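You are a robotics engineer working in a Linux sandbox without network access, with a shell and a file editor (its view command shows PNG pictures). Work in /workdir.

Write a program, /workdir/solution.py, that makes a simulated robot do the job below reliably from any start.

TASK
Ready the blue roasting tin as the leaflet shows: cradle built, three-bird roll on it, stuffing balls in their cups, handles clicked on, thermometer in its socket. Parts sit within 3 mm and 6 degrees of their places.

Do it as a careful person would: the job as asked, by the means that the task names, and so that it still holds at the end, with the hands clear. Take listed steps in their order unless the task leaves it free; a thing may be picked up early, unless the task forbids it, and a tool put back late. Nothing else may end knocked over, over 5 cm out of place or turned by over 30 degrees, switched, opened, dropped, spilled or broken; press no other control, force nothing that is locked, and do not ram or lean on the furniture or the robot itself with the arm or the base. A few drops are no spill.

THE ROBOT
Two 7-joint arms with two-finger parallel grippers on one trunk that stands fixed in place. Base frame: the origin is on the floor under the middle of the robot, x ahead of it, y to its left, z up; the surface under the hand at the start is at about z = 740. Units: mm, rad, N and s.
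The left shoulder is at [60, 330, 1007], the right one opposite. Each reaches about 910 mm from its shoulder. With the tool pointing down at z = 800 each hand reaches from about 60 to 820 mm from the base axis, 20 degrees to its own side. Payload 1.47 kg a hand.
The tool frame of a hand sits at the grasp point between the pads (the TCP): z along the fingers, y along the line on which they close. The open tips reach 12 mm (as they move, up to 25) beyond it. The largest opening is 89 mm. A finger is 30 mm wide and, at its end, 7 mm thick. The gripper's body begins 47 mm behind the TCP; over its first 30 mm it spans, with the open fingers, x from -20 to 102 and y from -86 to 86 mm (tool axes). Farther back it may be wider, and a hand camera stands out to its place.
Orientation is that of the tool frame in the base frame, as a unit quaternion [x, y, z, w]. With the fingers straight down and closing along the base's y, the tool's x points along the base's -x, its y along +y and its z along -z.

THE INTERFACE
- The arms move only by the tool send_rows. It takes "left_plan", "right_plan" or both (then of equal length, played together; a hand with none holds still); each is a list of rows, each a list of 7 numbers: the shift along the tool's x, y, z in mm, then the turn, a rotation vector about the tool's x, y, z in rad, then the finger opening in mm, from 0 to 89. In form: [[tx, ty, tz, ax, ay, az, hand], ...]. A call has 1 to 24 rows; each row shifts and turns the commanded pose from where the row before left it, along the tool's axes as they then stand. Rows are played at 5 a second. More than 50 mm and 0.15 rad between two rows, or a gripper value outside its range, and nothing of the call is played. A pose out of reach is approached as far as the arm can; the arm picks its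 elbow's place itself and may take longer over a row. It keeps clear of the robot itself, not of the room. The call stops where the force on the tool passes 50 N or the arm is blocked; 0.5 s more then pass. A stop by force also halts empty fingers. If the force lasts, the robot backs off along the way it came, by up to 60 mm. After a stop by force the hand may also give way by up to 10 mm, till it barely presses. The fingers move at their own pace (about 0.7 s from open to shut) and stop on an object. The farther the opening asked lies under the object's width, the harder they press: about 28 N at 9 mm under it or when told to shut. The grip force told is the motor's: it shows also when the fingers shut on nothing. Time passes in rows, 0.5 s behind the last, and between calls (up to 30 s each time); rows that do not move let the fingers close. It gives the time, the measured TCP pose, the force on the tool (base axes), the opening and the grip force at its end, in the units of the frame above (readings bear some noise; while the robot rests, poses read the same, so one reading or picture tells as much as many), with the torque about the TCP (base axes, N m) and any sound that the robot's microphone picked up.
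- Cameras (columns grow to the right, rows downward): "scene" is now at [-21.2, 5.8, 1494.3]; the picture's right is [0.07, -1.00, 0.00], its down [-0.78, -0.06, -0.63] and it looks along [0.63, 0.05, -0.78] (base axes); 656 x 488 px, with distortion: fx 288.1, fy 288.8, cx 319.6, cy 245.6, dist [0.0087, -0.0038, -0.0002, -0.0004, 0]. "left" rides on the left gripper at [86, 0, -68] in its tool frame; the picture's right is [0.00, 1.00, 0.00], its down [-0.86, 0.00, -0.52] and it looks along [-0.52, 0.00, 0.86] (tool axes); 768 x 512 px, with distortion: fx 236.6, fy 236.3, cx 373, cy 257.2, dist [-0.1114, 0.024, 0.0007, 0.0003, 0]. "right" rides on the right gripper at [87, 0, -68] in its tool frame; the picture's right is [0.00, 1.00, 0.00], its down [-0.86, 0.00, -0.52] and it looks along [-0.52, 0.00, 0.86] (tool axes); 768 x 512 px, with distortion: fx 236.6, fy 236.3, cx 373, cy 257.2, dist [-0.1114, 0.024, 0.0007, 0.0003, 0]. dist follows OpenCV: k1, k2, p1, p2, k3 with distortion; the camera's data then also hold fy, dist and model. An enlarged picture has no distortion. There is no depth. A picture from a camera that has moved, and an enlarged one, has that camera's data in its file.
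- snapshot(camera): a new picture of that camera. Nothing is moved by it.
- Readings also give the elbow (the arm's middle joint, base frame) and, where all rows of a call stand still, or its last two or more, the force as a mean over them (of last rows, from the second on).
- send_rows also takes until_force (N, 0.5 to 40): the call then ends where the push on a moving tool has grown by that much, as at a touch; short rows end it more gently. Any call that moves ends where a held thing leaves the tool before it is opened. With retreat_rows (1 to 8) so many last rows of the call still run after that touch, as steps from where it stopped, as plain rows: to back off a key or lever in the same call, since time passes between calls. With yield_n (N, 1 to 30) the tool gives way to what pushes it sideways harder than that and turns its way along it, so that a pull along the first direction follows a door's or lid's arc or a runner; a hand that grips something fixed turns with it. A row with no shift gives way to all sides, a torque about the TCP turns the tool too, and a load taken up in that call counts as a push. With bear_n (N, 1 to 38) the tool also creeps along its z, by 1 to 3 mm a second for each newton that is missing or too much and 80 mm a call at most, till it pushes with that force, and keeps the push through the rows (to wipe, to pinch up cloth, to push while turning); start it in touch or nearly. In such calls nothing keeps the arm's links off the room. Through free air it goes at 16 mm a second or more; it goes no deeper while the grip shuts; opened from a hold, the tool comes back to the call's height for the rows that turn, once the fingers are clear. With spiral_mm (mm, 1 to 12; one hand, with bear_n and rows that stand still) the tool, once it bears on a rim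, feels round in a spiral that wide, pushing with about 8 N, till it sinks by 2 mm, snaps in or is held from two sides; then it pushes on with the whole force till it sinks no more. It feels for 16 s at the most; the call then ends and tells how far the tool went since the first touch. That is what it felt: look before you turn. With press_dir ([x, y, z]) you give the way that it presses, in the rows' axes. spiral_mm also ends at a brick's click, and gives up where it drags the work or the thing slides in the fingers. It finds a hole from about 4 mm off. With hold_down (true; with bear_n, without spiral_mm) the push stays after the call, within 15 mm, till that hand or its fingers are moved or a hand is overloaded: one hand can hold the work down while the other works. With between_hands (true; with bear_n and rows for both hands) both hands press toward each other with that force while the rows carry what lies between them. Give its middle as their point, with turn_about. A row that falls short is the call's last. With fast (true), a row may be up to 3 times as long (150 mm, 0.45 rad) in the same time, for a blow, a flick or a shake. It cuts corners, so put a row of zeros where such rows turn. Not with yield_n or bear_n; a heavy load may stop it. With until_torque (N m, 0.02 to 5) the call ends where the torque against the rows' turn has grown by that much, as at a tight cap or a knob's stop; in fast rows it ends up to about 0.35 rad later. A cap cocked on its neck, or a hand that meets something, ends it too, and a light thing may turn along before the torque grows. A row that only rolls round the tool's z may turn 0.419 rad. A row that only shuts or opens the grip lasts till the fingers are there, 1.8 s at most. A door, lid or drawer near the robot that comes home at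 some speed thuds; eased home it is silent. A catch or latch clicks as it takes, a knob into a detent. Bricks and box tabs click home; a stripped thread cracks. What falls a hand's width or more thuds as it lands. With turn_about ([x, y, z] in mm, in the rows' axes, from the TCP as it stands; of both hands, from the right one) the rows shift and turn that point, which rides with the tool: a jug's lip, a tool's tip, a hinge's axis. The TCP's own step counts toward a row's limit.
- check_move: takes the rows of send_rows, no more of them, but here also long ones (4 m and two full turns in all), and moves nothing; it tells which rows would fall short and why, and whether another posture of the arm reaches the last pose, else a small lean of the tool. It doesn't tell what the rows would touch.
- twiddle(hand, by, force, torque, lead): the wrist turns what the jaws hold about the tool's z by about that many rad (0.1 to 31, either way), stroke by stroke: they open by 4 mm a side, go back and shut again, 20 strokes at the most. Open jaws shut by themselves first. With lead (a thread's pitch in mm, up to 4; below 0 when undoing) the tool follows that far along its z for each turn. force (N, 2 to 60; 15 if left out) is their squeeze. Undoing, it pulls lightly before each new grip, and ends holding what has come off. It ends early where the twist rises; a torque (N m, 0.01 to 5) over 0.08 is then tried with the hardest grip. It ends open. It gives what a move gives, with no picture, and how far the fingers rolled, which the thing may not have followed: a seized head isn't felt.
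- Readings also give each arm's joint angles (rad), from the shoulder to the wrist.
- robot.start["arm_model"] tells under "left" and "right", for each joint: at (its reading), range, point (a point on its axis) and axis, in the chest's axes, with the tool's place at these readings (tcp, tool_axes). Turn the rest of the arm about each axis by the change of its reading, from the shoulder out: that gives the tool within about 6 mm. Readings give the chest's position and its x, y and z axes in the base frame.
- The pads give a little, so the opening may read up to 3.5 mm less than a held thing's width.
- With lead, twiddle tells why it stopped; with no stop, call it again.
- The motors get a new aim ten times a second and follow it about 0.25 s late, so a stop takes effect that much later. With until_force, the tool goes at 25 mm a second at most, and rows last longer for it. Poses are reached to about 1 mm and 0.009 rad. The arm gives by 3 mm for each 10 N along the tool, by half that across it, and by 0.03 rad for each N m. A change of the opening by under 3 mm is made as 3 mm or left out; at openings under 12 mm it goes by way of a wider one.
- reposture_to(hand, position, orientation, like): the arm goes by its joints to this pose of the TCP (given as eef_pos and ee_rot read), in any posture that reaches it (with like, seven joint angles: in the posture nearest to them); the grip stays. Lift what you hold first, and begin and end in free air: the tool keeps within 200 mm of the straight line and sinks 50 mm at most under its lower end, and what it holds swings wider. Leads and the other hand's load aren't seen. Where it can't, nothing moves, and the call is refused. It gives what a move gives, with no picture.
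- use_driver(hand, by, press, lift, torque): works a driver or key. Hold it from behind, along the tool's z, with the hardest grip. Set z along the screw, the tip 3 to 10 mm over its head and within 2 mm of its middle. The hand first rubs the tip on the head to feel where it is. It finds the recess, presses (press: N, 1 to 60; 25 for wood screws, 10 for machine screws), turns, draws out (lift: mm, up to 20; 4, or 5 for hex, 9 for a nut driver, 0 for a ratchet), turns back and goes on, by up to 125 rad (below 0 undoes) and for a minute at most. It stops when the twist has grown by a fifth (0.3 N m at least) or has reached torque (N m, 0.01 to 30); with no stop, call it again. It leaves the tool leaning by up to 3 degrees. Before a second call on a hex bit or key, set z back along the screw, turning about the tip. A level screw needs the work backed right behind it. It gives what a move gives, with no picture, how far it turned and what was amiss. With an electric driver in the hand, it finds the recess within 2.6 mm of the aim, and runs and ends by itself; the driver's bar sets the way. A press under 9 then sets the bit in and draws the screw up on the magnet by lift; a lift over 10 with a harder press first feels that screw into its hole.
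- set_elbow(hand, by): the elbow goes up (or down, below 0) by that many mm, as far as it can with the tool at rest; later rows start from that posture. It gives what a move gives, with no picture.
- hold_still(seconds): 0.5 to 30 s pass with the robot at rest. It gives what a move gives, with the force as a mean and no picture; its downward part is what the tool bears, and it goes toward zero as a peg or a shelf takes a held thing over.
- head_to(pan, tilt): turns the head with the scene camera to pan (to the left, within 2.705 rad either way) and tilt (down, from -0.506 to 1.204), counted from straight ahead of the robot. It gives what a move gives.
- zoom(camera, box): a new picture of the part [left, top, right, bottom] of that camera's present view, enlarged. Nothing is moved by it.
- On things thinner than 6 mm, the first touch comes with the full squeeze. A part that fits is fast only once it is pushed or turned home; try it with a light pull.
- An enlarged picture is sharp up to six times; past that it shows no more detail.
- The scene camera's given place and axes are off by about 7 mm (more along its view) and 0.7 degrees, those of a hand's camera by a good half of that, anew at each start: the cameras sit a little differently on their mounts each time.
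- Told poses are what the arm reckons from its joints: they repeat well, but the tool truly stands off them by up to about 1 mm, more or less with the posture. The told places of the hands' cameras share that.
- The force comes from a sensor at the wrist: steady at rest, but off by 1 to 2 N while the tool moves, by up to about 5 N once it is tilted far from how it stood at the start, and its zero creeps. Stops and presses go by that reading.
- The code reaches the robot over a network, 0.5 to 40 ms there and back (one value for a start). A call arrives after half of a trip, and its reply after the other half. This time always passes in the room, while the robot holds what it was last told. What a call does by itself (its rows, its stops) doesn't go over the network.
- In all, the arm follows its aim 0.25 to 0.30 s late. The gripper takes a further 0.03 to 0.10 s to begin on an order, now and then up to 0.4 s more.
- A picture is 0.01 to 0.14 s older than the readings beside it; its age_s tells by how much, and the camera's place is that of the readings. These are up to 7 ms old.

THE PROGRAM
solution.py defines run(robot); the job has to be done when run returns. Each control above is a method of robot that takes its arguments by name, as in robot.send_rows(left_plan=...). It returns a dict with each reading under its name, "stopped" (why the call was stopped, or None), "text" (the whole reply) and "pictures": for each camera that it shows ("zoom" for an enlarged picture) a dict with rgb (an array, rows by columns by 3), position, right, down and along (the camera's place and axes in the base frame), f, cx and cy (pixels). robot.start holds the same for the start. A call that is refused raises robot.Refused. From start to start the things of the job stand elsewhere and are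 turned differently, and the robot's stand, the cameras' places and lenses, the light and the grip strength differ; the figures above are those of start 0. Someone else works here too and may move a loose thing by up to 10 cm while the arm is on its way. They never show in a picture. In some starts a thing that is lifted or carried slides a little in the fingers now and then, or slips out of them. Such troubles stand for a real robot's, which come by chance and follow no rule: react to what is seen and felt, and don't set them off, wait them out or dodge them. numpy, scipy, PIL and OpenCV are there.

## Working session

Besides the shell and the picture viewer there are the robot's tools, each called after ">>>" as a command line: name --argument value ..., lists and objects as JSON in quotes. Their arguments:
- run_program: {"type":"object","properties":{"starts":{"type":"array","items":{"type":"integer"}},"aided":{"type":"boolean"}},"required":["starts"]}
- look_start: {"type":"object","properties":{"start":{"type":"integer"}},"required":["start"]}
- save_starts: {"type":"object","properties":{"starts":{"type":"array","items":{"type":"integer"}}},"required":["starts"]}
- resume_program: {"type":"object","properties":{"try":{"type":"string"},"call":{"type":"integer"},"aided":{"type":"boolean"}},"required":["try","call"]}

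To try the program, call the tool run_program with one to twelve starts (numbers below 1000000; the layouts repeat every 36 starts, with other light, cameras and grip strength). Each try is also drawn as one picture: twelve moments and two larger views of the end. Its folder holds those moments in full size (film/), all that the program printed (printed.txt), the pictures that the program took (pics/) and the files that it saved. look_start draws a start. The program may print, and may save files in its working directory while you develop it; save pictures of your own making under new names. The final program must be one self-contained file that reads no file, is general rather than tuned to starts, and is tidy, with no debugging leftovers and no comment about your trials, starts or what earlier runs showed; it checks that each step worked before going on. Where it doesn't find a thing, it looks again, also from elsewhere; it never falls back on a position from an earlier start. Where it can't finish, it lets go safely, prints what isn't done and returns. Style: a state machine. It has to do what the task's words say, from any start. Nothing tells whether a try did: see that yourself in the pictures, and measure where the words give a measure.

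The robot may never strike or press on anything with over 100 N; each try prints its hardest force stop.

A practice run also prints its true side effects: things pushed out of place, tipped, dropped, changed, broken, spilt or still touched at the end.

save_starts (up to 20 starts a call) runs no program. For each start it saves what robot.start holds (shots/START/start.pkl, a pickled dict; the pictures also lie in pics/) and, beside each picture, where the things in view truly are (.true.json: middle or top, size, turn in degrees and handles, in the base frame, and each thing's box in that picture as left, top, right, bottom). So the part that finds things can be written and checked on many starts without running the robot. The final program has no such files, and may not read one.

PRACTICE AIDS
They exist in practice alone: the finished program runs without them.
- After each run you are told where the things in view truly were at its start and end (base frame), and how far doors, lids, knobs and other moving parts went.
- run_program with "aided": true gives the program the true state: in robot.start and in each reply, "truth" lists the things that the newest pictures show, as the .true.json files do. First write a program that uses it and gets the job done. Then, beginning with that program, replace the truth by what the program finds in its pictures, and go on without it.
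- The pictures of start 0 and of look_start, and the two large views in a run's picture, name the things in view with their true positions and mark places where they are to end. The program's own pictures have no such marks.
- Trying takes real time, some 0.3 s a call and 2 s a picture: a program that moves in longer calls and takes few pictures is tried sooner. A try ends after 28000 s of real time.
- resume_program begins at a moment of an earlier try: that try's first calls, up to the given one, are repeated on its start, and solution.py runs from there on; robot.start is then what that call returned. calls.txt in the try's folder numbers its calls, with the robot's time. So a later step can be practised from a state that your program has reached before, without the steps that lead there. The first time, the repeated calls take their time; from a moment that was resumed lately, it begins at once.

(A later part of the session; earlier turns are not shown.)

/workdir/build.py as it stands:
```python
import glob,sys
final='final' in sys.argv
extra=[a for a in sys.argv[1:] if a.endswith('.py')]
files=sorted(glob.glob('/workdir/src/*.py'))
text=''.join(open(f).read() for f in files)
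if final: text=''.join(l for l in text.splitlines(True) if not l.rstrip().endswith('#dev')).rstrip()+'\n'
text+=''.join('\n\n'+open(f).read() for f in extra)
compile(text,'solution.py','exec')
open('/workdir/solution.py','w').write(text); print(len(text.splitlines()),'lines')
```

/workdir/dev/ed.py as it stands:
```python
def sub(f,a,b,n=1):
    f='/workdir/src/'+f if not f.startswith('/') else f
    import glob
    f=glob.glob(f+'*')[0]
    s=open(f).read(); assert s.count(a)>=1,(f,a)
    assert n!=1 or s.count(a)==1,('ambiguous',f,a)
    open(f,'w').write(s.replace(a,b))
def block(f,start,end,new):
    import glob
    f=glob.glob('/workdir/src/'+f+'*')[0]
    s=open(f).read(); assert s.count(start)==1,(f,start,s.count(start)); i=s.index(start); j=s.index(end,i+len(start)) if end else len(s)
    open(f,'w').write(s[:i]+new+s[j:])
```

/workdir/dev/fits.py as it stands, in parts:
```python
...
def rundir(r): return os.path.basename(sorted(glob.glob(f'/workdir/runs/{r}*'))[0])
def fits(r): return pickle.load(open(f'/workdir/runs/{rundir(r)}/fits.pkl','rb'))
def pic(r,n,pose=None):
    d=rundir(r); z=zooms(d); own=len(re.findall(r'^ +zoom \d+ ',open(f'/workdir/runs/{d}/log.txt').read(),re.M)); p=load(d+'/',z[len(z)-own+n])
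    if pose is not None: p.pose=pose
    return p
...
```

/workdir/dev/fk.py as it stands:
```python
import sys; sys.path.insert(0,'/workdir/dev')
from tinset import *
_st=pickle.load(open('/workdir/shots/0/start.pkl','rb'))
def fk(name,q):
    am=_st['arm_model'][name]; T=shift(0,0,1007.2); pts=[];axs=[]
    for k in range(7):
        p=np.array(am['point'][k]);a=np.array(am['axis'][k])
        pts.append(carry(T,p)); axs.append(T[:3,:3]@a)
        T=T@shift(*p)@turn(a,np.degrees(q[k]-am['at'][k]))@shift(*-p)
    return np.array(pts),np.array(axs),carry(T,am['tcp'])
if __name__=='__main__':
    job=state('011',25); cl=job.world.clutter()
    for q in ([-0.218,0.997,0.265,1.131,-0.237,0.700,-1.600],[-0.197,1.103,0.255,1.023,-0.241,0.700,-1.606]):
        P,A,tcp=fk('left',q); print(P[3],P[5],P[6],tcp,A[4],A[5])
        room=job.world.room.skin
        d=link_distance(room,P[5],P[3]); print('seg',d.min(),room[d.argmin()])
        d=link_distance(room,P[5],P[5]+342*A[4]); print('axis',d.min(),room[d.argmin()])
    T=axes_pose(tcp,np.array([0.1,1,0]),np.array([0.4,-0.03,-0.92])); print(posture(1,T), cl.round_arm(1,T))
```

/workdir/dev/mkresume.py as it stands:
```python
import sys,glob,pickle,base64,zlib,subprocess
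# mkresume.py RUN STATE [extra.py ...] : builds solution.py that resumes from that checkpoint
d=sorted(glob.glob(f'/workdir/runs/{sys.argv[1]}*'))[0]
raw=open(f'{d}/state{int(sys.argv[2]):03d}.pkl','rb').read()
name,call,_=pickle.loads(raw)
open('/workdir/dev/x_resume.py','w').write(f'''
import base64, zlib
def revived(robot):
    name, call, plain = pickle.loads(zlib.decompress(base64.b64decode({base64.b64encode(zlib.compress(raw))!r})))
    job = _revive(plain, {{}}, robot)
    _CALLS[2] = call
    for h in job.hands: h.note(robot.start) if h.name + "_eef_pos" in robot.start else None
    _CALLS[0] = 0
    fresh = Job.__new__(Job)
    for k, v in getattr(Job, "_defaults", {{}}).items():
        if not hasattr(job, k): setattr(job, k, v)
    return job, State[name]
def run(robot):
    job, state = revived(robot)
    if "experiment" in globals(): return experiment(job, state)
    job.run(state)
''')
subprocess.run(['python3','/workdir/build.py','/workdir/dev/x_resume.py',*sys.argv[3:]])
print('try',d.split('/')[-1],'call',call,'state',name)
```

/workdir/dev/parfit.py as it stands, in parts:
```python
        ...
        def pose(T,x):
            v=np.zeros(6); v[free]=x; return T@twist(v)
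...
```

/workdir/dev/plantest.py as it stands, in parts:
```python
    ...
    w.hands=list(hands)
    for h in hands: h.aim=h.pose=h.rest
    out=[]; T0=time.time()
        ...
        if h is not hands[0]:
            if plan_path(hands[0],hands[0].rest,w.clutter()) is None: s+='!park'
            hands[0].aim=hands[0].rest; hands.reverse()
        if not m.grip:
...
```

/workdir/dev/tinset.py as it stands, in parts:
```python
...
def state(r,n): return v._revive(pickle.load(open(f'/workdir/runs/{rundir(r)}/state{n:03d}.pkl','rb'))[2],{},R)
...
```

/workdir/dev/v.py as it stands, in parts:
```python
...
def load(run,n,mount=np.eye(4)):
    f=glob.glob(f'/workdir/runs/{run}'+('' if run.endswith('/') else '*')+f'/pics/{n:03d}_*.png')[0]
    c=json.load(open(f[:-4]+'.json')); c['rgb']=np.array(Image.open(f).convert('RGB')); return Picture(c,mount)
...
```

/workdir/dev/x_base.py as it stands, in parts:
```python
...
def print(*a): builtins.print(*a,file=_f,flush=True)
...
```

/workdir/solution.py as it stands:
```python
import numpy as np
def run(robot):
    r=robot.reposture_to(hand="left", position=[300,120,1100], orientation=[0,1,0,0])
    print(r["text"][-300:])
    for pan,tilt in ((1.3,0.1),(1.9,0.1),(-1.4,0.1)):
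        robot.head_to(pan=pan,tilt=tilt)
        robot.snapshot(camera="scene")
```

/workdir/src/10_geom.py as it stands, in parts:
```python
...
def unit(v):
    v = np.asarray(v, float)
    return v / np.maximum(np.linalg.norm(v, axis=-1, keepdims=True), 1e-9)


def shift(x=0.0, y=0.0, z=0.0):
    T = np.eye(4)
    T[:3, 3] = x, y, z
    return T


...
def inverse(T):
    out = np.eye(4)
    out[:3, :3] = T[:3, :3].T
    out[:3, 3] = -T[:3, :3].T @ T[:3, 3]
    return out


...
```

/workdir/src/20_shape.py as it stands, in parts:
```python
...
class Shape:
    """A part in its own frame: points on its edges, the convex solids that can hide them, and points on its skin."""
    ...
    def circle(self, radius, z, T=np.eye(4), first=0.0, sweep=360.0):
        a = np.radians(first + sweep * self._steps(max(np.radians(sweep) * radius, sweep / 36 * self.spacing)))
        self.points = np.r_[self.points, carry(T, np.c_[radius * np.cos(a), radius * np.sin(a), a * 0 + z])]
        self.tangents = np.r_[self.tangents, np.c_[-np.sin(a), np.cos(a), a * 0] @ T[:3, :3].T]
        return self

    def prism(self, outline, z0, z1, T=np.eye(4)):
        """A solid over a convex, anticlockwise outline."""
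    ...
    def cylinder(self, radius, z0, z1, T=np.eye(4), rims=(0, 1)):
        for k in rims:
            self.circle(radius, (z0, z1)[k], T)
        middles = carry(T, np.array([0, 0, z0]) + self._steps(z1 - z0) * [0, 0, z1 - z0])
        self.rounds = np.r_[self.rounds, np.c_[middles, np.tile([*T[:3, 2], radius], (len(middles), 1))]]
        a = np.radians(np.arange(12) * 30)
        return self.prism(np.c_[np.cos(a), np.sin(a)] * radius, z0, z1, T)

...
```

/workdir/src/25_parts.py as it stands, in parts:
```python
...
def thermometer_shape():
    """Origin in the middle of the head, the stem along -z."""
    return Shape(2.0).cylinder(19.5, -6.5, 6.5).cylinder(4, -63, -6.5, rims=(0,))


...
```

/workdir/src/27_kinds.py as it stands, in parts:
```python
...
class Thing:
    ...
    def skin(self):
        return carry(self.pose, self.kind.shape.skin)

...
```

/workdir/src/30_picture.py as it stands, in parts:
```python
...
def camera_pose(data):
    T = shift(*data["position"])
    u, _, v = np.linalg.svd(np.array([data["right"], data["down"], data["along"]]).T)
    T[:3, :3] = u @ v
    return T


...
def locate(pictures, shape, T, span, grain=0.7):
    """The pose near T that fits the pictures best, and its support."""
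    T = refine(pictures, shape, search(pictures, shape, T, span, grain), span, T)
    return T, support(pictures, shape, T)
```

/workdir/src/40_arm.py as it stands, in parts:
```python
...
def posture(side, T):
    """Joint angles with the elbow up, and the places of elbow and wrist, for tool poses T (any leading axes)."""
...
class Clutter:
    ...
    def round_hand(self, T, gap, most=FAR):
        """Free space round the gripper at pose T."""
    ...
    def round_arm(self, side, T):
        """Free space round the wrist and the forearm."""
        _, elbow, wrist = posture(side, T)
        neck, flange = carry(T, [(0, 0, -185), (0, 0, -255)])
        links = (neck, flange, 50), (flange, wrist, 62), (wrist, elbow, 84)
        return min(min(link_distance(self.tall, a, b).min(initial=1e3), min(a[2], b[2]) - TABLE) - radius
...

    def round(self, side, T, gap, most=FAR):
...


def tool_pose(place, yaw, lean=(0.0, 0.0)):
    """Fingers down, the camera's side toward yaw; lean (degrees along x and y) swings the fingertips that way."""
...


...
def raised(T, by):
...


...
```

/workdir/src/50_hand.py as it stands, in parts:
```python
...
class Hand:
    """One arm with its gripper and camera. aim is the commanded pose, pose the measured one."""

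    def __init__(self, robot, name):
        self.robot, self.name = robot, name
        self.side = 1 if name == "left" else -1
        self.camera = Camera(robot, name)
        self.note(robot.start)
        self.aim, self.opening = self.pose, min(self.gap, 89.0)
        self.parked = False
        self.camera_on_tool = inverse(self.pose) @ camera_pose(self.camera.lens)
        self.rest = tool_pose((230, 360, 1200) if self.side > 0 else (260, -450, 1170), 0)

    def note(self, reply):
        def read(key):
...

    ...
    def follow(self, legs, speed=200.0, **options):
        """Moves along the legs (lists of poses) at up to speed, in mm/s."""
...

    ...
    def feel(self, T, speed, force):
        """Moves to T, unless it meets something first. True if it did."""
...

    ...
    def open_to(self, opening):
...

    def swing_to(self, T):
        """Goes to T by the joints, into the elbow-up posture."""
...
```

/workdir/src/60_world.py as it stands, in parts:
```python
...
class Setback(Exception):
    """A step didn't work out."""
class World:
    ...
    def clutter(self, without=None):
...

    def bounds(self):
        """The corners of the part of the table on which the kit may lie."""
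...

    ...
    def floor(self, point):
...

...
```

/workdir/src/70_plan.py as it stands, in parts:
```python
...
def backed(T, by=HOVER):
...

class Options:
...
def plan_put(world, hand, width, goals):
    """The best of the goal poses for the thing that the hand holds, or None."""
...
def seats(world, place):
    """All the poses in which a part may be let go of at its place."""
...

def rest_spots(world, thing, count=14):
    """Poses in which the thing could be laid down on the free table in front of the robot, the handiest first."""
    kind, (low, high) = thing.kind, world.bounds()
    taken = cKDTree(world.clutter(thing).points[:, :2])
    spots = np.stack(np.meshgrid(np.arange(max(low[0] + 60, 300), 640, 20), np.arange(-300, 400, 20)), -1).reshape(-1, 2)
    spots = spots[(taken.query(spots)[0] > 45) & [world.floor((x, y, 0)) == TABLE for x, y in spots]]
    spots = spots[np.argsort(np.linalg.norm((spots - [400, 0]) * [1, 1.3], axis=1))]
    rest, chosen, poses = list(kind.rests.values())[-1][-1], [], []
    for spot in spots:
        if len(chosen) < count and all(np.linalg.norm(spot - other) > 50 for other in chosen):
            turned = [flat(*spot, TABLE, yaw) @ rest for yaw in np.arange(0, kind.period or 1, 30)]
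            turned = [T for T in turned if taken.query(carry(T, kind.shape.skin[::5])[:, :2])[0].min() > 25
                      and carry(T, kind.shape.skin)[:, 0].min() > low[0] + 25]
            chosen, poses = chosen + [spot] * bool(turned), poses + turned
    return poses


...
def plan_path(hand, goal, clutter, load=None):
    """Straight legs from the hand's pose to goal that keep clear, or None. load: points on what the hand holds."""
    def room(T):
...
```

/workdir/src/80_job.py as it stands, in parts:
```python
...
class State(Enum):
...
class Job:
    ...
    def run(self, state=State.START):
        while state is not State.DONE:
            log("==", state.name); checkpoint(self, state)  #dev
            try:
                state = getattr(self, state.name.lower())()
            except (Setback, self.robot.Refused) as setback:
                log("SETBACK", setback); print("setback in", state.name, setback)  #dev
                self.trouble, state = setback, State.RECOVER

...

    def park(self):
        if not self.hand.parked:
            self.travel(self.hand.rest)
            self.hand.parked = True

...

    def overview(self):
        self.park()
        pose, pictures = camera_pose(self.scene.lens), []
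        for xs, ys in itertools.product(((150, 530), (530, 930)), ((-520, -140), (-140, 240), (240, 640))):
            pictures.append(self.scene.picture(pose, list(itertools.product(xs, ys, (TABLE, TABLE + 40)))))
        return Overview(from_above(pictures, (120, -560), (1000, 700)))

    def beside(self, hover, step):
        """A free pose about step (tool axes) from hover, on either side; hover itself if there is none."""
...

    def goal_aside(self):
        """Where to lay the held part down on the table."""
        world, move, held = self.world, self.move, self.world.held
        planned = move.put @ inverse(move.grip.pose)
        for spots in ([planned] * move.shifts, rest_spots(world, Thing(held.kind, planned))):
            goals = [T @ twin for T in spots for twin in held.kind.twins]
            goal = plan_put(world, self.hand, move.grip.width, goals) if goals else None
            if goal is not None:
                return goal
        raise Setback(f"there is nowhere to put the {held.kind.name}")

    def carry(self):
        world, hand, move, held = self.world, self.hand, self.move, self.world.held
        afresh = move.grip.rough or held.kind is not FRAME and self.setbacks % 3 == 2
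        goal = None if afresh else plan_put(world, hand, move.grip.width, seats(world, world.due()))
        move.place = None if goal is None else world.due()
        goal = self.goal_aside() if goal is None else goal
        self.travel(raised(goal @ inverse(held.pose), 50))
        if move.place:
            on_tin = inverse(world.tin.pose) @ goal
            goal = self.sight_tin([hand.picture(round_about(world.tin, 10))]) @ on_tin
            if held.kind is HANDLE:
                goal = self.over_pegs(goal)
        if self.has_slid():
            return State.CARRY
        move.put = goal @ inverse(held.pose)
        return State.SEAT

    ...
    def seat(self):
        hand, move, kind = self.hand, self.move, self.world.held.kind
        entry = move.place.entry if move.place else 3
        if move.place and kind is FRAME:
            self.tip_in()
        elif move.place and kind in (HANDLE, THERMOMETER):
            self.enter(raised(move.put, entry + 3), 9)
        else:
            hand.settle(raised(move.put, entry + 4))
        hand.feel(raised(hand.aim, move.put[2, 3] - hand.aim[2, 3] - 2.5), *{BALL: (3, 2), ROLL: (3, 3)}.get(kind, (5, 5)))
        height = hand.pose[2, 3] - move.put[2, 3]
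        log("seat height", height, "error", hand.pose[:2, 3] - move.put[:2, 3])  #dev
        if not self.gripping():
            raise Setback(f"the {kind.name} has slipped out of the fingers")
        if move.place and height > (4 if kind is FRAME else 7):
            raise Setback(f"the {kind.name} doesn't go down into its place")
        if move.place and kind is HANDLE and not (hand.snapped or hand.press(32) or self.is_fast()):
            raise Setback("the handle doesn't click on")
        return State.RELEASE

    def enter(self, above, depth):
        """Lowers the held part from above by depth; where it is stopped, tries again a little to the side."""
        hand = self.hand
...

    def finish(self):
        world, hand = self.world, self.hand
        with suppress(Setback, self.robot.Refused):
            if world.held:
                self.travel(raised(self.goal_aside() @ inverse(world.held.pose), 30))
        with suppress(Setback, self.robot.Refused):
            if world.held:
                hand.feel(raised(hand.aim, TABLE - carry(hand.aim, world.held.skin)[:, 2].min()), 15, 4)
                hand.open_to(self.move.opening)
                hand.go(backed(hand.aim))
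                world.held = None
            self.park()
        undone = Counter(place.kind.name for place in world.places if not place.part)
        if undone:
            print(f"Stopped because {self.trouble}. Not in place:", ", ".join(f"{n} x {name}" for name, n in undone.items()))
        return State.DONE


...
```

View /workdir/m1.png

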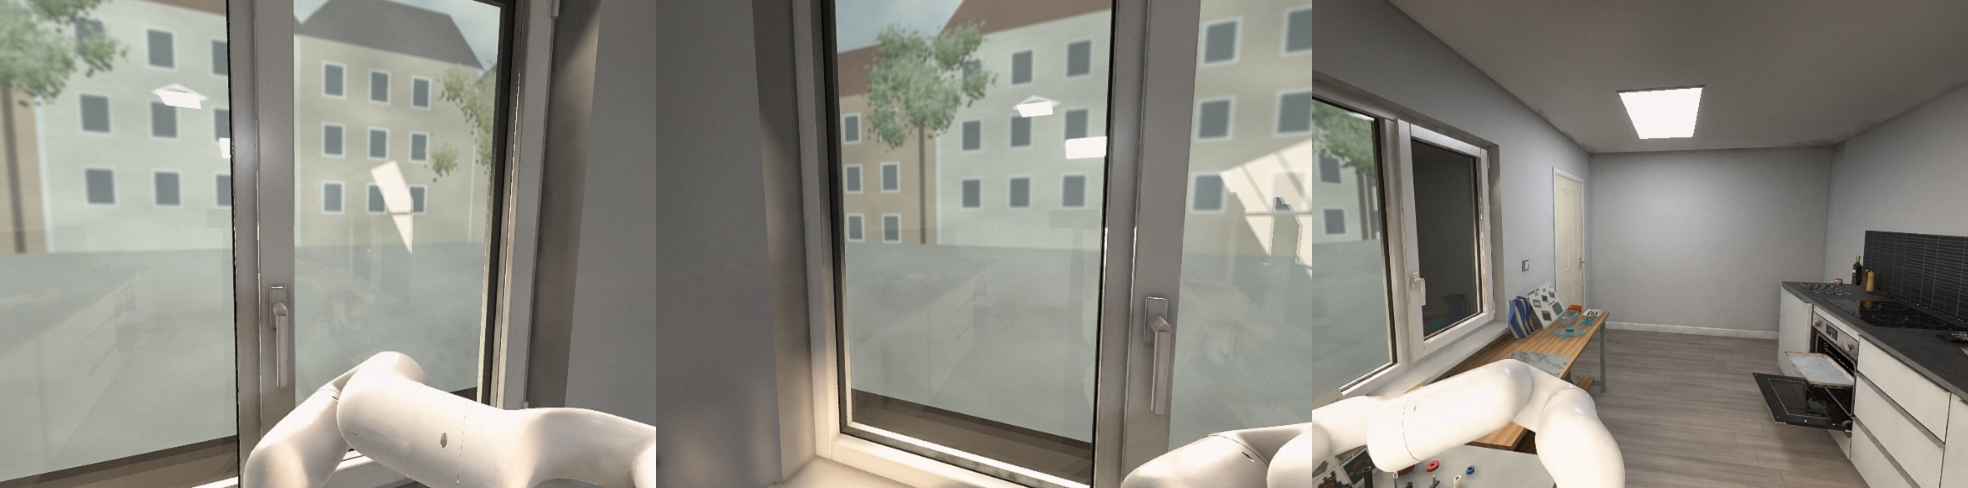

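```bash
cd /workdir && cat > /tmp/h.py <<'E'
import sys; sys.path.insert(0,'/workdir/dev')
from fk import *
import json
def ray(n,px):
    d=json.load(open(f'/workdir/runs/021_start0/pics/{n}_scene.json'))
    T=camera_pose(d); return T[:3,3], T[:3,:3]@unit([(px[0]-d['cx'])/d['f'],(px[1]-d['cy'])/d['f'],1])
for name,a,b in (('tip',(282,386),(1159-656,414)),('pivot',(282,318),(1161-656,325)),('plate top',(278,286),(1157-656,298))):
    (p,u),(q,w)=ray('004',a),ray('006',b)
    t=np.linalg.lstsq(np.c_[u,-w],q-p,rcond=None)[0]
    print(name,p,q,(p+t[0]*u).round(),(q+t[1]*w).round(),[ (p+u*(y-p[1])/u[1]).round() for y in (480,520,560)])
q0=np.array([0.393,-0.894,-0.202,2.002,-0.169,2.016,0.197]); q1=np.array([0.506,0.792,-0.384,1.471,0.353,0.607,-1.660])
for q in (q0,q1):
    P,A,tcp=fk('left',q); print(P.round(),tcp)
job=state('020',1); h=job.hands[0]; print(h.name,job.world.room.pose[:3,3])
job2=state('020',2); mv=job2.move
goal=job.beside.__func__
hover=backed(mv.pick)@shift(0,45,0)
for sgn in (1,-1):
  legs=plan_path(h,backed(mv.pick)@shift(0,sgn*45,0),job.world.clutter())
  for T in np.concatenate(legs)[::3]:
    q,e,w=posture(1,T); print(T[:3,3].round(),q.round(2),e.round(),w.round())
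  print()
E
python3 /tmp/h.py; python3 -c "
import pickle,glob
for k in (0,1,3,4,5,6,7,8,9,10):
    d=pickle.load(open(f'/workdir/dev/world{k}.pkl','rb')); print(k,[T[:2,3].round() for n,T in d['things'] if n=='table'])"
```

```text
tip [ -75.1   96.5 1569.9] [-134.6   94.7 1569.9] [ -17.  528. 1303.] [ -17.  526. 1300.] [array([ -23.,  480., 1332.]), array([ -18.,  520., 1308.]), array([ -12.,  560., 1283.])]
pivot [ -75.1   96.5 1569.9] [-134.6   94.7 1569.9] [ -13.  546. 1407.] [ -15.  550. 1418.] [array([ -22.,  480., 1431.]), array([ -16.,  520., 1417.]), array([ -11.,  560., 1402.])]
plate top [ -75.1   96.5 1569.9] [-134.6   94.7 1569.9] [ -13.  587. 1450.] [ -13.  586. 1447.] [array([ -27.,  480., 1476.]), array([ -21.,  520., 1466.]), array([ -16.,  560., 1457.])]
[[  60.  330. 1007.]
 [  60.  330. 1007.]
 [-151.  417. 1191.]
 [-117.  415. 1231.]
 [ 156.  376. 1448.]
 [ 156.  376. 1448.]
 [ 231.  361. 1351.]] [ 231.03  360.36 1200.95]
[[  60.  330. 1007.]
 [  60.  330. 1007.]
 [ 242.  229. 1213.]
 [ 282.  230. 1178.]
 [ 601.  195. 1037.]
 [ 601.  195. 1037.]
 [ 705.  193.  970.]] [754.46 189.68 828.93]
left [279.89 514.5  740.  ]
0 [array([286., 516.])]
1 [array([178., 617.])]
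3 [array([177., 614.])]
4 [array([172., 524.])]
5 [array([184., 512.])]
6 [array([229., 565.])]
7 [array([236., 659.])]
8 [array([226., 516.])]
9 [array([231., 515.])]
10 [array([183., 556.])]Traceback (most recent call last):
  File "/tmp/h.py", line 20, in <module>
    for T in np.concatenate(legs)[::3]:
             ~~~~~~~~~~~~~~^^^^^^
TypeError: dispatcher for __array_function__ did not return an iterable
```

```bash
cd /workdir && cat > dev/swivel.py <<'E'
import sys; sys.path.insert(0,'/workdir/dev')
from fk import *
def swivel(name,q):
    P,A,tcp=fk(name,q); s,e,w=P[0],P[3],P[5]; u=unit(w-s); up=unit(Z-u*u[2]); d=(e-s)-u*((e-s)@u)
    return np.degrees(np.arctan2(d@np.cross(up,u),d@up)),e,tcp   # + = toward +y (for an arm pointing ahead)
if __name__=='__main__':
  for r in sys.argv[1:]:
    L=open(f'/workdir/runs/{rundir(r)}/log.txt').read().split('\n'); last={}; prev=''
    for l in L:
        m=re.match(r' +([lr]) t ([\d.]+) .* q \[([^\]]*)\]',l)
        if m:
            n={'l':'left','r':'right'}[m.group(1)]; q=np.array(m.group(3).split(),float); s,e,t=swivel(n,q)
            if n in last and abs(s-last[n][0])>4: print(r,n[0],m.group(2),prev[:8],'%.0f -> %.0f'%(last[n][0],s),last[n][1].round(),t.round(),'q7 %.1f %.1f'%(last[n][2],q[6]),'elbow',e.round(),'LEANT'*('leant' in l))
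            last[n]=(s,t,q[6])
        prev=l
E
python3 dev/swivel.py 011 015 019 020 | head -70
```

```text
011 l 3.7 == START -6 -> 1 [ 295.  507. 1122.] [ 231.  360. 1200.] q7 2.4 -0.2 elbow [-125.  301. 1239.] 
011 r 6.8     l t  -29 -> 0 [ 456. -297. 1018.] [ 259. -450. 1170.] q7 -2.7 -0.5 elbow [ -74. -249. 1260.] 
011 l 13.4 play 17  1 -> 13 [ 231.  360. 1200.] [640.  82. 942.] q7 -0.2 0.1 elbow [ 264.  281. 1218.] 
011 l 17.9 play 14  13 -> 5 [640.  81. 943.] [675. 105. 877.] q7 0.1 1.3 elbow [ 284.  260. 1190.] 
011 l 23.4 play 23  5 -> 25 [675. 105. 877.] [649.  38. 877.] q7 1.3 -1.0 elbow [ 301.  278. 1175.] 
011 l 24.5     l t  25 -> 16 [649.  38. 877.] [650.  39. 878.] q7 -1.0 -1.1 elbow [ 290.  260. 1183.] 
011 l 28.3 play 15  16 -> 2 [650.  39. 878.] [621.  89. 958.] q7 -1.1 0.1 elbow [ 160.  299. 1286.] 
011 l 32.9 play 17  2 -> 13 [621.  89. 958.] [ 229.  359. 1200.] q7 0.1 -0.1 elbow [-129.  334. 1237.] 
011 r 37.1 play 18  0 -> -26 [ 259. -450. 1170.] [593.  13. 952.] q7 -0.5 0.2 elbow [ 274. -270. 1206.] 
011 r 38.2     r t  -26 -> -15 [593.  13. 952.] [593.  13. 952.] q7 0.2 0.1 elbow [ 256. -249. 1216.] 
011 r 41.9 play 14  -15 -> -23 [593.  13. 952.] [623.  76. 876.] q7 0.1 -1.0 elbow [ 283. -253. 1189.] 
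011 r 43.0     r t  -23 -> -13 [623.  76. 876.] [624.  75. 876.] q7 -1.0 -1.1 elbow [ 265. -231. 1199.] 
011 r 48.5 play 23  -13 -> 5 [624.  75. 876.] [662.  15. 876.] q7 -1.1 1.2 elbow [ 245. -205. 1204.] 
011 r 52.1 play 14  5 -> -3 [662.  15. 876.] [634.  41. 908.] q7 1.2 0.1 elbow [ 220. -243. 1243.] 
011 r 57.3 play 20  -3 -> -32 [634.  41. 908.] [ 261. -450. 1170.] q7 0.1 -0.2 elbow [-111. -350. 1250.] 
011 l 76.2 play 16  13 -> 2 [ 229.  359. 1200.] [566. 224. 861.] q7 -0.1 0.1 elbow [ 191.  311. 1274.] 
011 l 88.7 play 14  2 -> 6 [570. 270. 842.] [665. -35. 837.] q7 0.0 0.6 elbow [ 304.  193. 1109.] 
011 l 111.4 play 12  6 -> 1 [662. -35. 856.] [569. 272. 861.] q7 0.6 0.0 elbow [ 188.  320. 1276.] 
011 l 145.8 play 16  3 -> 12 [663. 154. 856.] [697. 375. 851.] q7 0.3 -1.6 elbow [ 284.  381. 1197.] 
011 l 180.5 play 12  14 -> 9 [665.  61. 859.] [664. 376. 851.] q7 -1.0 -1.6 elbow [ 260.  379. 1222.] 
011 l 313.8 play 18  11 -> -2 [623.  61. 877.] [ 230.  359. 1202.] q7 -1.0 -0.2 elbow [-121.  293. 1241.] 
011 r 317.8 play 17  -32 -> 8 [ 261. -450. 1170.] [ 691. -254.  857.] q7 -0.2 -1.5 elbow [ 279. -280. 1202.] 
011 r 333.9 play 18  10 -> -34 [ 735. -253.  857.] [ 260. -450. 1169.] q7 -1.5 -0.2 elbow [-113. -359. 1248.] 
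015 l 313.4 play 18  11 -> -1 [623.  60. 877.] [ 231.  360. 1202.] q7 -1.0 -0.2 elbow [-121.  294. 1241.] 
015 r 317.4 play 17  -32 -> 8 [ 261. -450. 1170.] [ 691. -253.  856.] q7 -0.2 -1.5 elbow [ 278. -280. 1203.] 
015 r 351.4 play 21  7 -> -48 [657.  60. 888.] [ 260. -451. 1170.] q7 -1.0 -0.1 elbow [-115. -405. 1236.] 
015 r 352.6     r t  -48 -> -21 [ 260. -451. 1170.] [ 260. -450. 1170.] q7 -0.1 -0.3 elbow [-103. -313. 1256.] 
015 l 356.8 play 18  -1 -> 6 [ 231.  360. 1202.] [496.  14. 833.] q7 -0.2 -1.3 elbow [ 204.  270. 1261.] 
015 l 371.9 play 24  8 -> -3 [474. -62. 826.] [697.  18. 900.] q7 -1.1 0.2 elbow [ 280.  212. 1169.] 
015 l 393.6 play 20  -6 -> 42 [730.  28. 849.] [ 230.  360. 1201.] q7 0.4 0.2 elbow [-116.  418. 1231.] 
015 r 397.4 play 16  -21 -> -1 [ 260. -450. 1170.] [ 549. -202.  843.] q7 -0.3 -0.2 elbow [ 182. -311. 1278.] 
015 r 431.2 play 24  -1 -> -33 [742. -47. 850.] [ 260. -452. 1169.] q7 0.5 -0.2 elbow [-113. -353. 1248.] 
015 l 435.6 play 19  42 -> 3 [ 230.  360. 1201.] [ 413. -125.  838.] q7 0.2 -0.1 elbow [ 175.  206. 1252.] 
015 l 449.9 play 24  3 -> -7 [ 451. -189.  827.] [747.  96. 882.] q7 -0.1 0.3 elbow [ 312.  230. 1130.] 
015 l 470.5 play 23  -7 -> 6 [740.  93. 851.] [ 396. -211.  841.] q7 0.3 0.0 elbow [ 191.  155. 1210.] 
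015 l 484.7 play 24  7 -> -5 [ 432. -275.  826.] [731. 139. 897.] q7 0.0 0.2 elbow [ 302.  249. 1161.] 
015 l 506.2 play 23  -5 -> 32 [745. 159. 851.] [ 231.  360. 1200.] q7 0.2 0.1 elbow [-122.  387. 1236.] 
015 r 509.8 play 15  -33 -> 2 [ 260. -452. 1169.] [ 538. -305.  850.] q7 -0.2 -0.3 elbow [ 165. -313. 1285.] 
015 r 546.0 play 13  3 -> -2 [588.  26. 858.] [ 438. -319.  843.] q7 0.6 0.1 elbow [  83. -339. 1304.] 
015 r 614.8 play 6 { 7 -> 0 [ 819. -227.  839.] [ 818. -234.  840.] q7 0.1 -0.2 elbow [ 321. -299. 1146.] 
015 r 626.9 play 24  0 -> -12 [ 845. -227.  826.] [470.  -5. 844.] q7 -0.2 -1.5 elbow [ 200. -307. 1269.] 
015 r 642.5 play 18  -11 -> 8 [478. -31. 839.] [ 260. -451. 1168.] q7 -1.6 -0.6 elbow [ -60. -225. 1258.] 
015 l 646.4 play 16  32 -> 1 [ 231.  360. 1200.] [420.  47. 848.] q7 0.1 -0.1 elbow [ 134.  278. 1291.] 
015 l 657.9 play 12  3 -> -3 [471.  -2. 827.] [578. 159. 829.] q7 -0.1 0.3 elbow [ 214.  267. 1254.] 
015 l 724.2 play 18  -4 -> 1 [501. 418. 824.] [468.  60. 823.] q7 0.4 -0.5 elbow [ 170.  260. 1275.] 
015 l 751.6 play 19  1 -> -5 [467.  61. 823.] [663. 156. 901.] q7 -0.5 0.2 elbow [ 256.  258. 1219.] 
015 l 776.9 play 8 { -6 -> -14 [665. 153. 907.] [782.  51. 845.] q7 0.2 0.6 elbow [ 288.  191. 1138.] 
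015 l 783.1 play 6 { -13 -> -8 [779.  95. 847.] [797. 101. 813.] q7 0.5 0.3 elbow [ 306.  224. 1136.] 
015 l 793.7 play 21  -8 -> 40 [779. 102. 847.] [ 232.  360. 1203.] q7 0.3 0.2 elbow [-115.  414. 1233.] 
019 l 734.8 play 18  -5 -> 0 [503. 416. 822.] [469.  59. 824.] q7 0.5 -0.5 elbow [ 170.  260. 1275.] 
019 l 763.0 play 19  1 -> -5 [469.  60. 824.] [665. 154. 901.] q7 -0.5 0.2 elbow [ 258.  257. 1217.] 
019 l 793.2 play 8 { -6 -> -14 [665. 110. 923.] [783.  51. 847.] q7 0.3 0.6 elbow [ 289.  192. 1139.] 
019 l 807.5 play 20  -8 -> 41 [779. 102. 887.] [ 231.  360. 1201.] q7 0.3 0.2 elbow [-116.  415. 1232.] 
020 l 807.5 play 20  -7 -> 42 [779. 100. 887.] [ 231.  360. 1201.] q7 0.3 0.2 elbow [-117.  415. 1231.] 
020 l 817.2 play 20  42 -> -15 [ 231.  360. 1201.] [754. 190. 829.] q7 0.2 -1.7 elbow [ 282.  230. 1178.] LEANT
020 l 826.5 play 24  -17 -> -40 [797. 185. 843.] [803. 185. 844.] q7 -1.6 1.2 elbow [ 304.  195. 1110.] 
020 l 829.4     l t  -43 -> 0 [805. 185. 845.] [804. 185. 844.] q7 1.3 1.7 elbow [ 320.  277. 1142.] 
020 l 842.6 play 24  -0 -> 7 [827. 184. 828.] [ 430. -106.  901.] q7 1.7 1.5 elbow [ 183.  225. 1257.] 
020 l 863.2 play 24  8 -> 36 [ 409. -120.  848.] [ 249.  348. 1206.] q7 1.6 0.4 elbow [-102.  417. 1241.] 
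020 l 864.5 play 4 { 36 -> 49 [ 249.  348. 1206.] [ 229.  359. 1201.] q7 0.4 0.3 elbow [-111.  436. 1226.] 
020 r 868.5 play 17  8 -> -36 [ 260. -451. 1168.] [430. -57. 831.] q7 -0.6 0.4 elbow [ 309. -286. 1164.] 
020 r 870.2     r t  -36 -> -1 [430. -57. 831.] [431. -56. 832.] q7 0.4 0.1 elbow [ 249. -201. 1198.] 
020 r 886.4 play 21  -0 -> -12 [ 409. -119.  824.] [665. -86. 887.] q7 0.0 -1.7 elbow [ 276. -324. 1212.] 
020 r 910.5 play 18  -11 -> -4 [ 711. -126.  930.] [ 260. -449. 1171.] q7 -1.6 -0.5 elbow [ -82. -261. 1260.] 
020 r 916.0 play 18  -4 -> -16 [ 260. -449. 1171.] [621. -65. 889.] q7 -0.5 -0.9 elbow [ 271. -284. 1212.] 
020 r 917.3     r t  -16 -> -1 [621. -65. 889.] [621. -66. 890.] q7 -0.9 -1.1 elbow [ 248. -243. 1220.] 
020 r 934.8 play 24  -1 -> -29 [667. -73. 910.] [ 260. -450. 1171.] q7 -1.1 -0.3 elbow [-110. -339. 1251.] 
020 r 941.4 play 24  -29 -> -1 [ 260. -450. 1171.] [665. -68. 893.] q7 -0.3 -1.1 elbow [ 279. -238. 1186.] 
020 r 962.9 play 24  -2 -> -27 [666. -69. 892.] [ 260. -451. 1170.] q7 -1.1 -0.3 elbow [-108. -335. 1253.] 
020 r 969.5 play 24  -27 -> -2 [ 260. -451. 1170.] [665. -68. 893.] q7 -0.3 -1.1 elbow [ 279. -240. 1187.] 
```

```bash
cd /workdir && cat > /tmp/th.py <<'E'
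import sys; sys.path.insert(0,'/workdir/dev')
from tinset import *
F=[f for f in fits('020') if f[0]=='thermometer']
def shape(rd,zd,ch):
    s=Shape(2.0).cylinder(19.5,-6.5+ch,6.5-ch).cylinder(4,-63,-6.5,rims=(0,))
    s.prism([(19*np.cos(a),19*np.sin(a)) for a in np.radians(np.arange(12)*30)],-6.5,6.3)
    return s.circle(rd,zd)
seen=set(); G=[]
for name,nums,poses,T,proof in F[:22]:
    if tuple(nums) in seen: continue
    seen.add(tuple(nums)); P=[pic('020',n,p) for n,p in zip(nums,poses)]
    G.append((nums,P,T))
for rd,zd,ch in ((17.6,6.6,0),(17.5,6.7,0.8),(17.2,6.7,0.8),(17.8,6.7,0.8)):
    s=shape(rd,zd,ch); print(rd,zd,ch)
    for nums,P,T in G:
        if nums[0] in (6,8,9,10,11): continue
        T2,pr=locate(P,s,T,[4,4,9,3,3,0]); print('  ',nums,pv(T2),round(pr,2))
E
python3 /tmp/th.py
```

```text
17.6 6.6 0
   [12, 13] (408.8 -118.3 760.0 yaw 29.3 z 0.813 0.522 0.260) 0.88
   [14] (408.6 -118.1 759.8 yaw 29.3 z 0.813 0.521 0.261) 0.84
   [15] (409.8 -119.2 759.5 yaw 29.3 z 0.806 0.512 0.298) 0.73
   [16] (409.7 -120.3 809.4 yaw 29.5 z 0.804 0.511 0.306) 0.8
   [18] (666.8 -73.2 883.2 yaw 89.9 z -0.003 -0.047 0.999) 0.77
   [19, 20] (666.0 -70.0 807.3 yaw -89.9 z 0.014 0.014 1.000) 0.81
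   [27, 28] (666.2 -69.7 806.8 yaw -89.9 z -0.003 0.008 1.000) 0.42
   [29] (666.0 -70.3 806.8 yaw -89.9 z -0.001 0.016 1.000) 0.26
   [30] (668.4 -75.7 803.3 yaw 90.1 z 0.011 0.018 1.000) 0.12
   [31] (668.3 -70.3 855.8 yaw 90.1 z 0.037 0.011 0.999) 0.65
   [39] (666.9 -65.9 880.1 yaw 90.1 z 0.032 -0.025 0.999) 0.66
17.5 6.7 0.8
   [12, 13] (409.3 -117.9 760.2 yaw 29.4 z 0.811 0.522 0.265) 0.88
   [14] (409.2 -117.8 759.9 yaw 29.3 z 0.813 0.521 0.260) 0.84
   [15] (410.5 -118.8 759.7 yaw 29.2 z 0.807 0.514 0.291) 0.77
   [16] (410.4 -119.9 809.7 yaw 29.4 z 0.805 0.512 0.300) 0.84
   [18] (666.8 -73.2 883.6 yaw 89.9 z -0.000 -0.042 0.999) 0.81
   [19, 20] (666.0 -70.0 808.0 yaw -89.9 z 0.015 0.011 1.000) 0.82
   [27, 28] (666.1 -69.6 807.4 yaw -89.9 z -0.004 0.014 1.000) 0.44
   [29] (666.3 -71.8 805.5 yaw -89.9 z 0.019 0.021 1.000) 0.25
   [30] (667.6 -73.2 805.1 yaw 90.1 z 0.001 -0.016 1.000) 0.16
   [31] (668.3 -69.0 856.8 yaw 90.1 z 0.035 0.007 0.999) 0.66
   [39] (666.9 -64.6 881.4 yaw 90.1 z 0.031 -0.018 0.999) 0.7
17.2 6.7 0.8
   [12, 13] (410.1 -117.3 760.7 yaw 29.6 z 0.804 0.522 0.284) 0.85
   [14] (409.6 -117.4 760.2 yaw 29.4 z 0.810 0.523 0.264) 0.78
   [15] (410.7 -118.6 759.6 yaw 29.0 z 0.811 0.519 0.270) 0.59
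   [16] (411.4 -119.3 810.0 yaw 29.5 z 0.799 0.520 0.302) 0.72
   [18] (666.8 -73.2 884.7 yaw 89.9 z -0.013 -0.039 0.999) 0.64
   [19, 20] (666.0 -70.1 808.3 yaw -89.9 z 0.022 0.003 1.000) 0.8
   [27, 28] (666.2 -69.5 807.5 yaw -89.9 z -0.005 0.027 1.000) 0.41
   [29] (666.8 -74.3 803.0 yaw -89.9 z 0.036 0.036 0.999) 0.24
   [30] (667.5 -73.4 805.0 yaw 90.1 z 0.009 -0.012 1.000) 0.13
   [31] (668.3 -69.2 856.7 yaw 90.1 z 0.035 0.019 0.999) 0.65
   [39] (666.9 -64.7 881.4 yaw 90.1 z 0.031 -0.009 0.999) 0.67
17.8 6.7 0.8
   [12, 13] (408.7 -118.4 759.9 yaw 29.2 z 0.818 0.520 0.247) 0.89
   [14] (408.1 -118.5 759.5 yaw 29.4 z 0.811 0.521 0.266) 0.84
   [15] (409.8 -119.2 759.6 yaw 29.4 z 0.801 0.518 0.301) 0.79
   [16] (409.7 -120.3 809.5 yaw 29.6 z 0.799 0.515 0.311) 0.85
   [18] (666.8 -73.3 882.5 yaw 89.9 z -0.009 -0.057 0.998) 0.83
   [19, 20] (666.0 -69.9 807.6 yaw -89.9 z 0.009 0.021 1.000) 0.82
   [27, 28] (666.1 -69.9 806.9 yaw -89.9 z 0.005 0.002 1.000) 0.44
   [29] (666.1 -71.0 806.0 yaw -89.9 z -0.012 0.021 1.000) 0.27
   [30] (667.7 -73.0 805.2 yaw 90.1 z -0.006 -0.021 1.000) 0.19
   [31] (668.3 -69.5 856.5 yaw 90.1 z 0.035 0.006 0.999) 0.67
   [39] (666.9 -64.9 881.0 yaw 90.1 z 0.030 -0.029 0.999) 0.71
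```

```bash
cd /workdir && cat > /tmp/e.py <<'E'
import sys; sys.path.insert(0,'/workdir/dev')
from ed import *
sub('25','''    return Shape(2.0).cylinder(19.5, -6.5, 6.5).cylinder(4, -63, -6.5, rims=(0,))''',
'''    return Shape(2.0).cylinder(19.5, -5.7, 5.7).circle(17.7, 6.7).cylinder(4, -63, -5.7, rims=(0,))''')
sub('50','''        self.rest = tool_pose((230, 360, 1200) if self.side > 0 else (260, -450, 1170), 0)
''','''        self.rest = tool_pose((230, 360, 1200) if self.side > 0 else (260, -450, 1170), 0)
        self.gate = tool_pose((480, 280 * self.side, 940), 0)
''')
sub('50','''aim is the commanded pose, pose the measured one."""''','''aim is the commanded pose, pose the measured one.

    rest is out of the head's view of the table. Between there and gate the arm goes by its joints, which keeps the
    elbow off the wall."""''')
block('80','    def park(self):','    def overview(self):','''    def swing(self, goal):
        if not self.hand.swing_to(goal):
            raise Setback("the arm was stopped on its way")

    def park(self):
        if not self.hand.parked:
            self.travel(self.hand.gate)
            self.swing(self.hand.rest)
            self.hand.parked = True

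    def travel(self, goal):
        """Takes the working hand to goal on a clear path, and brings an elbow that has drifted back up."""
        hand, held, clutter = self.hand, self.world.held, self.world.clutter()
        if hand.parked:
            hand.parked = False
            self.swing(hand.gate)
        legs = plan_path(hand, goal, clutter, carry(held.pose, held.kind.shape.skin[::2]) if held else None)
        if legs is None:
            raise Setback("there is no clear way for the arm")
        if not hand.follow(legs, 160 if held else 220):
            raise Setback("the arm was stopped on its way")
        drift = np.linalg.norm(hand.elbow - posture(hand.side, goal)[1])
        if drift > np.clip(clutter.round_arm(hand.side, goal) - 20, 25, 70):
            hand.swing_to(goal)

''')
block('80','    def goal_aside(self):','        self.travel(raised(goal @ inverse(held.pose), 50))','''    def goal_aside(self):
        """Where to lay the held part down on the table, or None."""
        world, move, held = self.world, self.move, self.world.held
        planned = move.put @ inverse(move.grip.pose)
        for spots in ([planned] * move.shifts, rest_spots(world, Thing(held.kind, planned))):
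            goals = [T @ twin for T in spots for twin in held.kind.twins]
            goal = plan_put(world, self.hand, move.grip.width, goals) if goals else None
            if goal is not None:
                return goal
        return None

    def carry(self):
        world, hand, move, held = self.world, self.hand, self.move, self.world.held
        seat = None if move.grip.rough else plan_put(world, hand, move.grip.width, seats(world, world.due()))
        afresh = held.kind is not FRAME and self.setbacks % 3 == 2
        aside = self.goal_aside() if seat is None or afresh else None
        goal, move.place = (seat, world.due()) if aside is None else (aside, None)
        if goal is None:
            raise Setback(f"there is nowhere to put the {held.kind.name}")
''')
sub('80','''            raise Setback("the handle doesn't click on")
''','''            raise Setback("the handle doesn't click on")
        if move.place and kind is THERMOMETER:
            deeper = (raised(move.put, -depth) for depth in (18, 12, 6))
            hand.feel(next((T for T in deeper if self.world.clutter().round_hand(T, hand.gap + 6) > 1.5), hand.aim), 8, 4)
''')
block('80','    def finish(self):','        undone = ','''    def finish(self):
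        world, hand = self.world, self.hand
        if world.held:
            with suppress(Exception):
                goal = self.goal_aside()
                self.travel(tool_pose((*free_spots(world)[0], 900), 0) if goal is None
                            else raised(goal @ inverse(world.held.pose), 30))
            with suppress(Exception):
                if not hand.parked:
                    hand.feel(raised(hand.aim, TABLE - carry(hand.aim, world.held.skin)[:, 2].min()), 15, 4)
                    hand.open_to(self.move.opening)
                    hand.go(backed(hand.aim))
                    world.held = None
        with suppress(Exception):
            self.park()
''')
sub('80','''            except (Setback, self.robot.Refused) as setback:
''','''            except Exception as setback:
                if not isinstance(setback, Setback): import traceback; traceback.print_exc()  #dev
''')
sub('80','''                self.trouble, state = setback, State.RECOVER''','''                self.trouble, state = setback, State.FINISH if state is State.RECOVER else State.RECOVER''')
block('70','def rest_spots(','    rest, chosen, poses','''def free_spots(world, without=None):
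    """Spots on the free table in front of the robot, the handiest first."""
    xs, ys = np.arange(max(world.bounds()[0][0] + 60, 300), 640, 20), np.arange(-300, 400, 20)
    spots = np.array([spot for spot in itertools.product(xs, ys) if world.floor((*spot, 0)) == TABLE])
    spots = spots[cKDTree(world.clutter(without).points[:, :2]).query(spots)[0] > 45]
    return spots[np.argsort(np.linalg.norm((spots - [400, 0]) * [1, 1.3], axis=1))]


def rest_spots(world, thing, count=14):
    """Poses in which the thing could be laid down on the free table."""
    kind, low = thing.kind, world.bounds()[0]
    taken = cKDTree(world.clutter(thing).points[:, :2])
''')
sub('70','''    for spot in spots:
        if len(chosen)''','''    for spot in free_spots(world, thing):
        if len(chosen)''')
E
python3 /tmp/e.py && python3 build.py && cat dev/v.py | head -20; sed -i 's/for h in hands: h.aim=h.pose=h.rest/for h in hands: h.aim=h.pose=h.gate/; s/plan_path(hands\[0\],hands\[0\].rest/plan_path(hands[0],hands[0].gate/; s/hands\[0\].aim=hands\[0\].rest/hands[0].aim=hands[0].gate/' dev/plantest.py; time python3 dev/plantest.py 0 1 3 4 5 6 7 8 9 10
```

```text
2117 lines
import sys,glob,json,pickle,time
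OFFLINE=1
sys.path.insert(0,'/workdir/dev')
for _f in sorted(glob.glob('/workdir/src/[0-8]*.py')): exec(compile(open(_f).read(),_f,'exec'))
from PIL import Image
np.set_printoptions(precision=2,suppress=True,linewidth=170)
def load(run,n,mount=np.eye(4)):
    f=glob.glob(f'/workdir/runs/{run}'+('' if run.endswith('/') else '*')+f'/pics/{n:03d}_*.png')[0]
    c=json.load(open(f[:-4]+'.json')); c['rgb']=np.array(Image.open(f).convert('RGB')); return Picture(c,mount)
def draw(p,items,s=1,gamma=1.0):
    im=cv2.resize(p.rgb,None,fx=s,fy=s,interpolation=cv2.INTER_CUBIC)
    if gamma!=1: im=(255*(im/255.)**gamma).astype(np.uint8)
    cols=[(255,255,0),(0,255,0),(255,0,255),(0,255,255)]
    for k,(sh,T) in enumerate(items):
        _,px,n=p.outline(sh,T)
        for (u,v),(a,b) in zip((px+0.5)*s-0.5,n):
            cv2.line(im,(int((u-1.2*b)*16),int((v+1.2*a)*16)),(int((u+1.2*b)*16),int((v-1.2*a)*16)),cols[k%4],1,cv2.LINE_AA,4)
    return im
def sheet(ims,cols=2,out='/workdir/m1.png',w=None):
    if w: ims=[cv2.resize(i,(w,w*2//3),interpolation=cv2.INTER_AREA) for i in ims]
0 10 l l l l l l l r l r l l r r r r l l>rest l l>rest r
1 9 l l l l l l l l l l l l l l l r l l>rest l l>rest l
3 11 l l l l l l l l l l l l l r r r l>rest l l>drag l l>rest r
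4 9 l l l l l l l r r r r l l r r r l l>rest l l
5 16 l l l l l l l r r r r l r r r r l>rest l l>drag l>rest l l>rest l
6 14 l l l l l l l r r l l l l r r r l>rest l l>drag l l>rest r
7 8 l l l l l l l l l l l l l l r r l l>rest l l>rest r
8 8 l l l l l l l r r r l l r r r r l l>rest l r
9 12 l l l l l l l r r r r l l r r r l>rest l l>drag l>rest l r>rest l
10 8 l l l l l l l r r r l r r r r r l>rest l l>drag l l
real	1m46.407s
user	1m46.285s
sys	0m0.247s
```

```bash
cd /workdir && cat > dev/x_fix.py <<'E'
_revived = revived
def revived(robot):
    job, state = _revived(robot)
    w = job.world
    w.__dict__.pop("mistakes", None)
    for h in job.hands: h.gate = tool_pose((480, 280 * h.side, 940), 0)
    return job, state
E
python3 dev/mkresume.py 019 12 dev/x_fix.py
```

```text
2144 lines
try 019_start0 call 575 state RECOVER
```

>>> resume_program --try "019_start0" --call 575

```text
start 0: the program ran to its end; ended at 1141 s after 256 calls; force stops 0; side effects: none; picture: runs/022_start0/film.png
truly, at the start (base frame, mm): blue roasting tin middle [665.0, 60.0, 758.0], turned -90.0 degrees; cradle frame middle [574.0, 318.0, 791.0], turned -95.0 degrees; cradle frame middle [570.0, 270.0, 791.0], turned -95.0 degrees; cradle rod middle [710.0, 375.0, 759.0], turned -95.0 degrees; cradle rod middle [742.0, 372.0, 759.0], turned -95.0 degrees; cradle rod middle [774.0, 370.0, 759.0], turned -95.0 degrees; cradle rod middle [805.0, 367.0, 759.0], turned -95.0 degrees; cradle rod middle [837.0, 365.0, 759.0], turned -95.0 degrees; three-bird roll middle [734.0, -254.0, 772.0], turned -90.0 degrees; stuffing ball middle [621.0, -170.0, 759.0], turned 67.0 degrees; stuffing ball middle [471.0, -71.0, 755.0], turned -67.0 degrees; stuffing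 ball middle [434.0, -275.0, 755.0], turned 153.0 degrees; stuffing ball middle [603.0, -287.0, 759.0], turned -13.0 degrees; stuffing ball middle [508.0, -317.0, 755.0], turned 102.0 degrees; stuffing ball middle [846.0, -225.0, 755.0], turned -126.0 degrees; stuffing ball middle [453.0, -191.0, 755.0], turned -87.0 degrees
truly, at the end (base frame, mm): blue roasting tin middle [665.0, 60.0, 758.0], turned -90.0 degrees; cradle frame middle [665.0, 155.0, 787.0], turned -90.0 degrees; cradle frame middle [665.0, -35.0, 787.0], turned -90.0 degrees; cradle rod middle [687.0, 60.0, 780.0], turned -90.0 degrees; cradle rod middle [643.0, 61.0, 780.0], turned -90.0 degrees; cradle rod middle [707.0, 61.0, 786.0], turned -90.0 degrees; cradle rod middle [624.0, 61.0, 786.0], turned -90.0 degrees; three-bird roll middle [665.0, 60.0, 803.0], turned -90.0 degrees; stuffing ball middle [751.0, -38.0, 759.0], turned 61.0 degrees; stuffing ball middle [751.0, 28.0, 759.0], turned 38.0 degrees; stuffing ball middle [751.0, 159.0, 759.0], turned -146.0 degrees; stuffing ball middle [580.0, 28.0, 759.0], turned -51.0 degrees; stuffing ball middle [580.0, -39.0, 759.0], turned 103.0 degrees; stuffing ball middle [579.0, 159.0, 759.0], turned 8.0 degrees; stuffing ball middle [751.0, 93.0, 759.0], turned -27.0 degrees; stuffing ball middle [579.0, 93.0, 759.0], turned 87.0 degrees
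setback in CHECK the roll doesn't sit right
setback in GRASP the fingers met something on their way down
setback in GRASP the fingers met something on their way down
setback in GRASP the fingers met something on their way down
setback in GRASP the fingers met something on their way down
setback in GRASP the fingers met something on their way down
setback in GRASP the fingers met something on their way down
setback in CHOOSE no ball can be brought to its place
setback in CHOOSE no ball can be brought to its place
setback in CHOOSE no ball can be brought to its place
Stopped because no ball can be brought to its place. Not in place: 1 x ball
```

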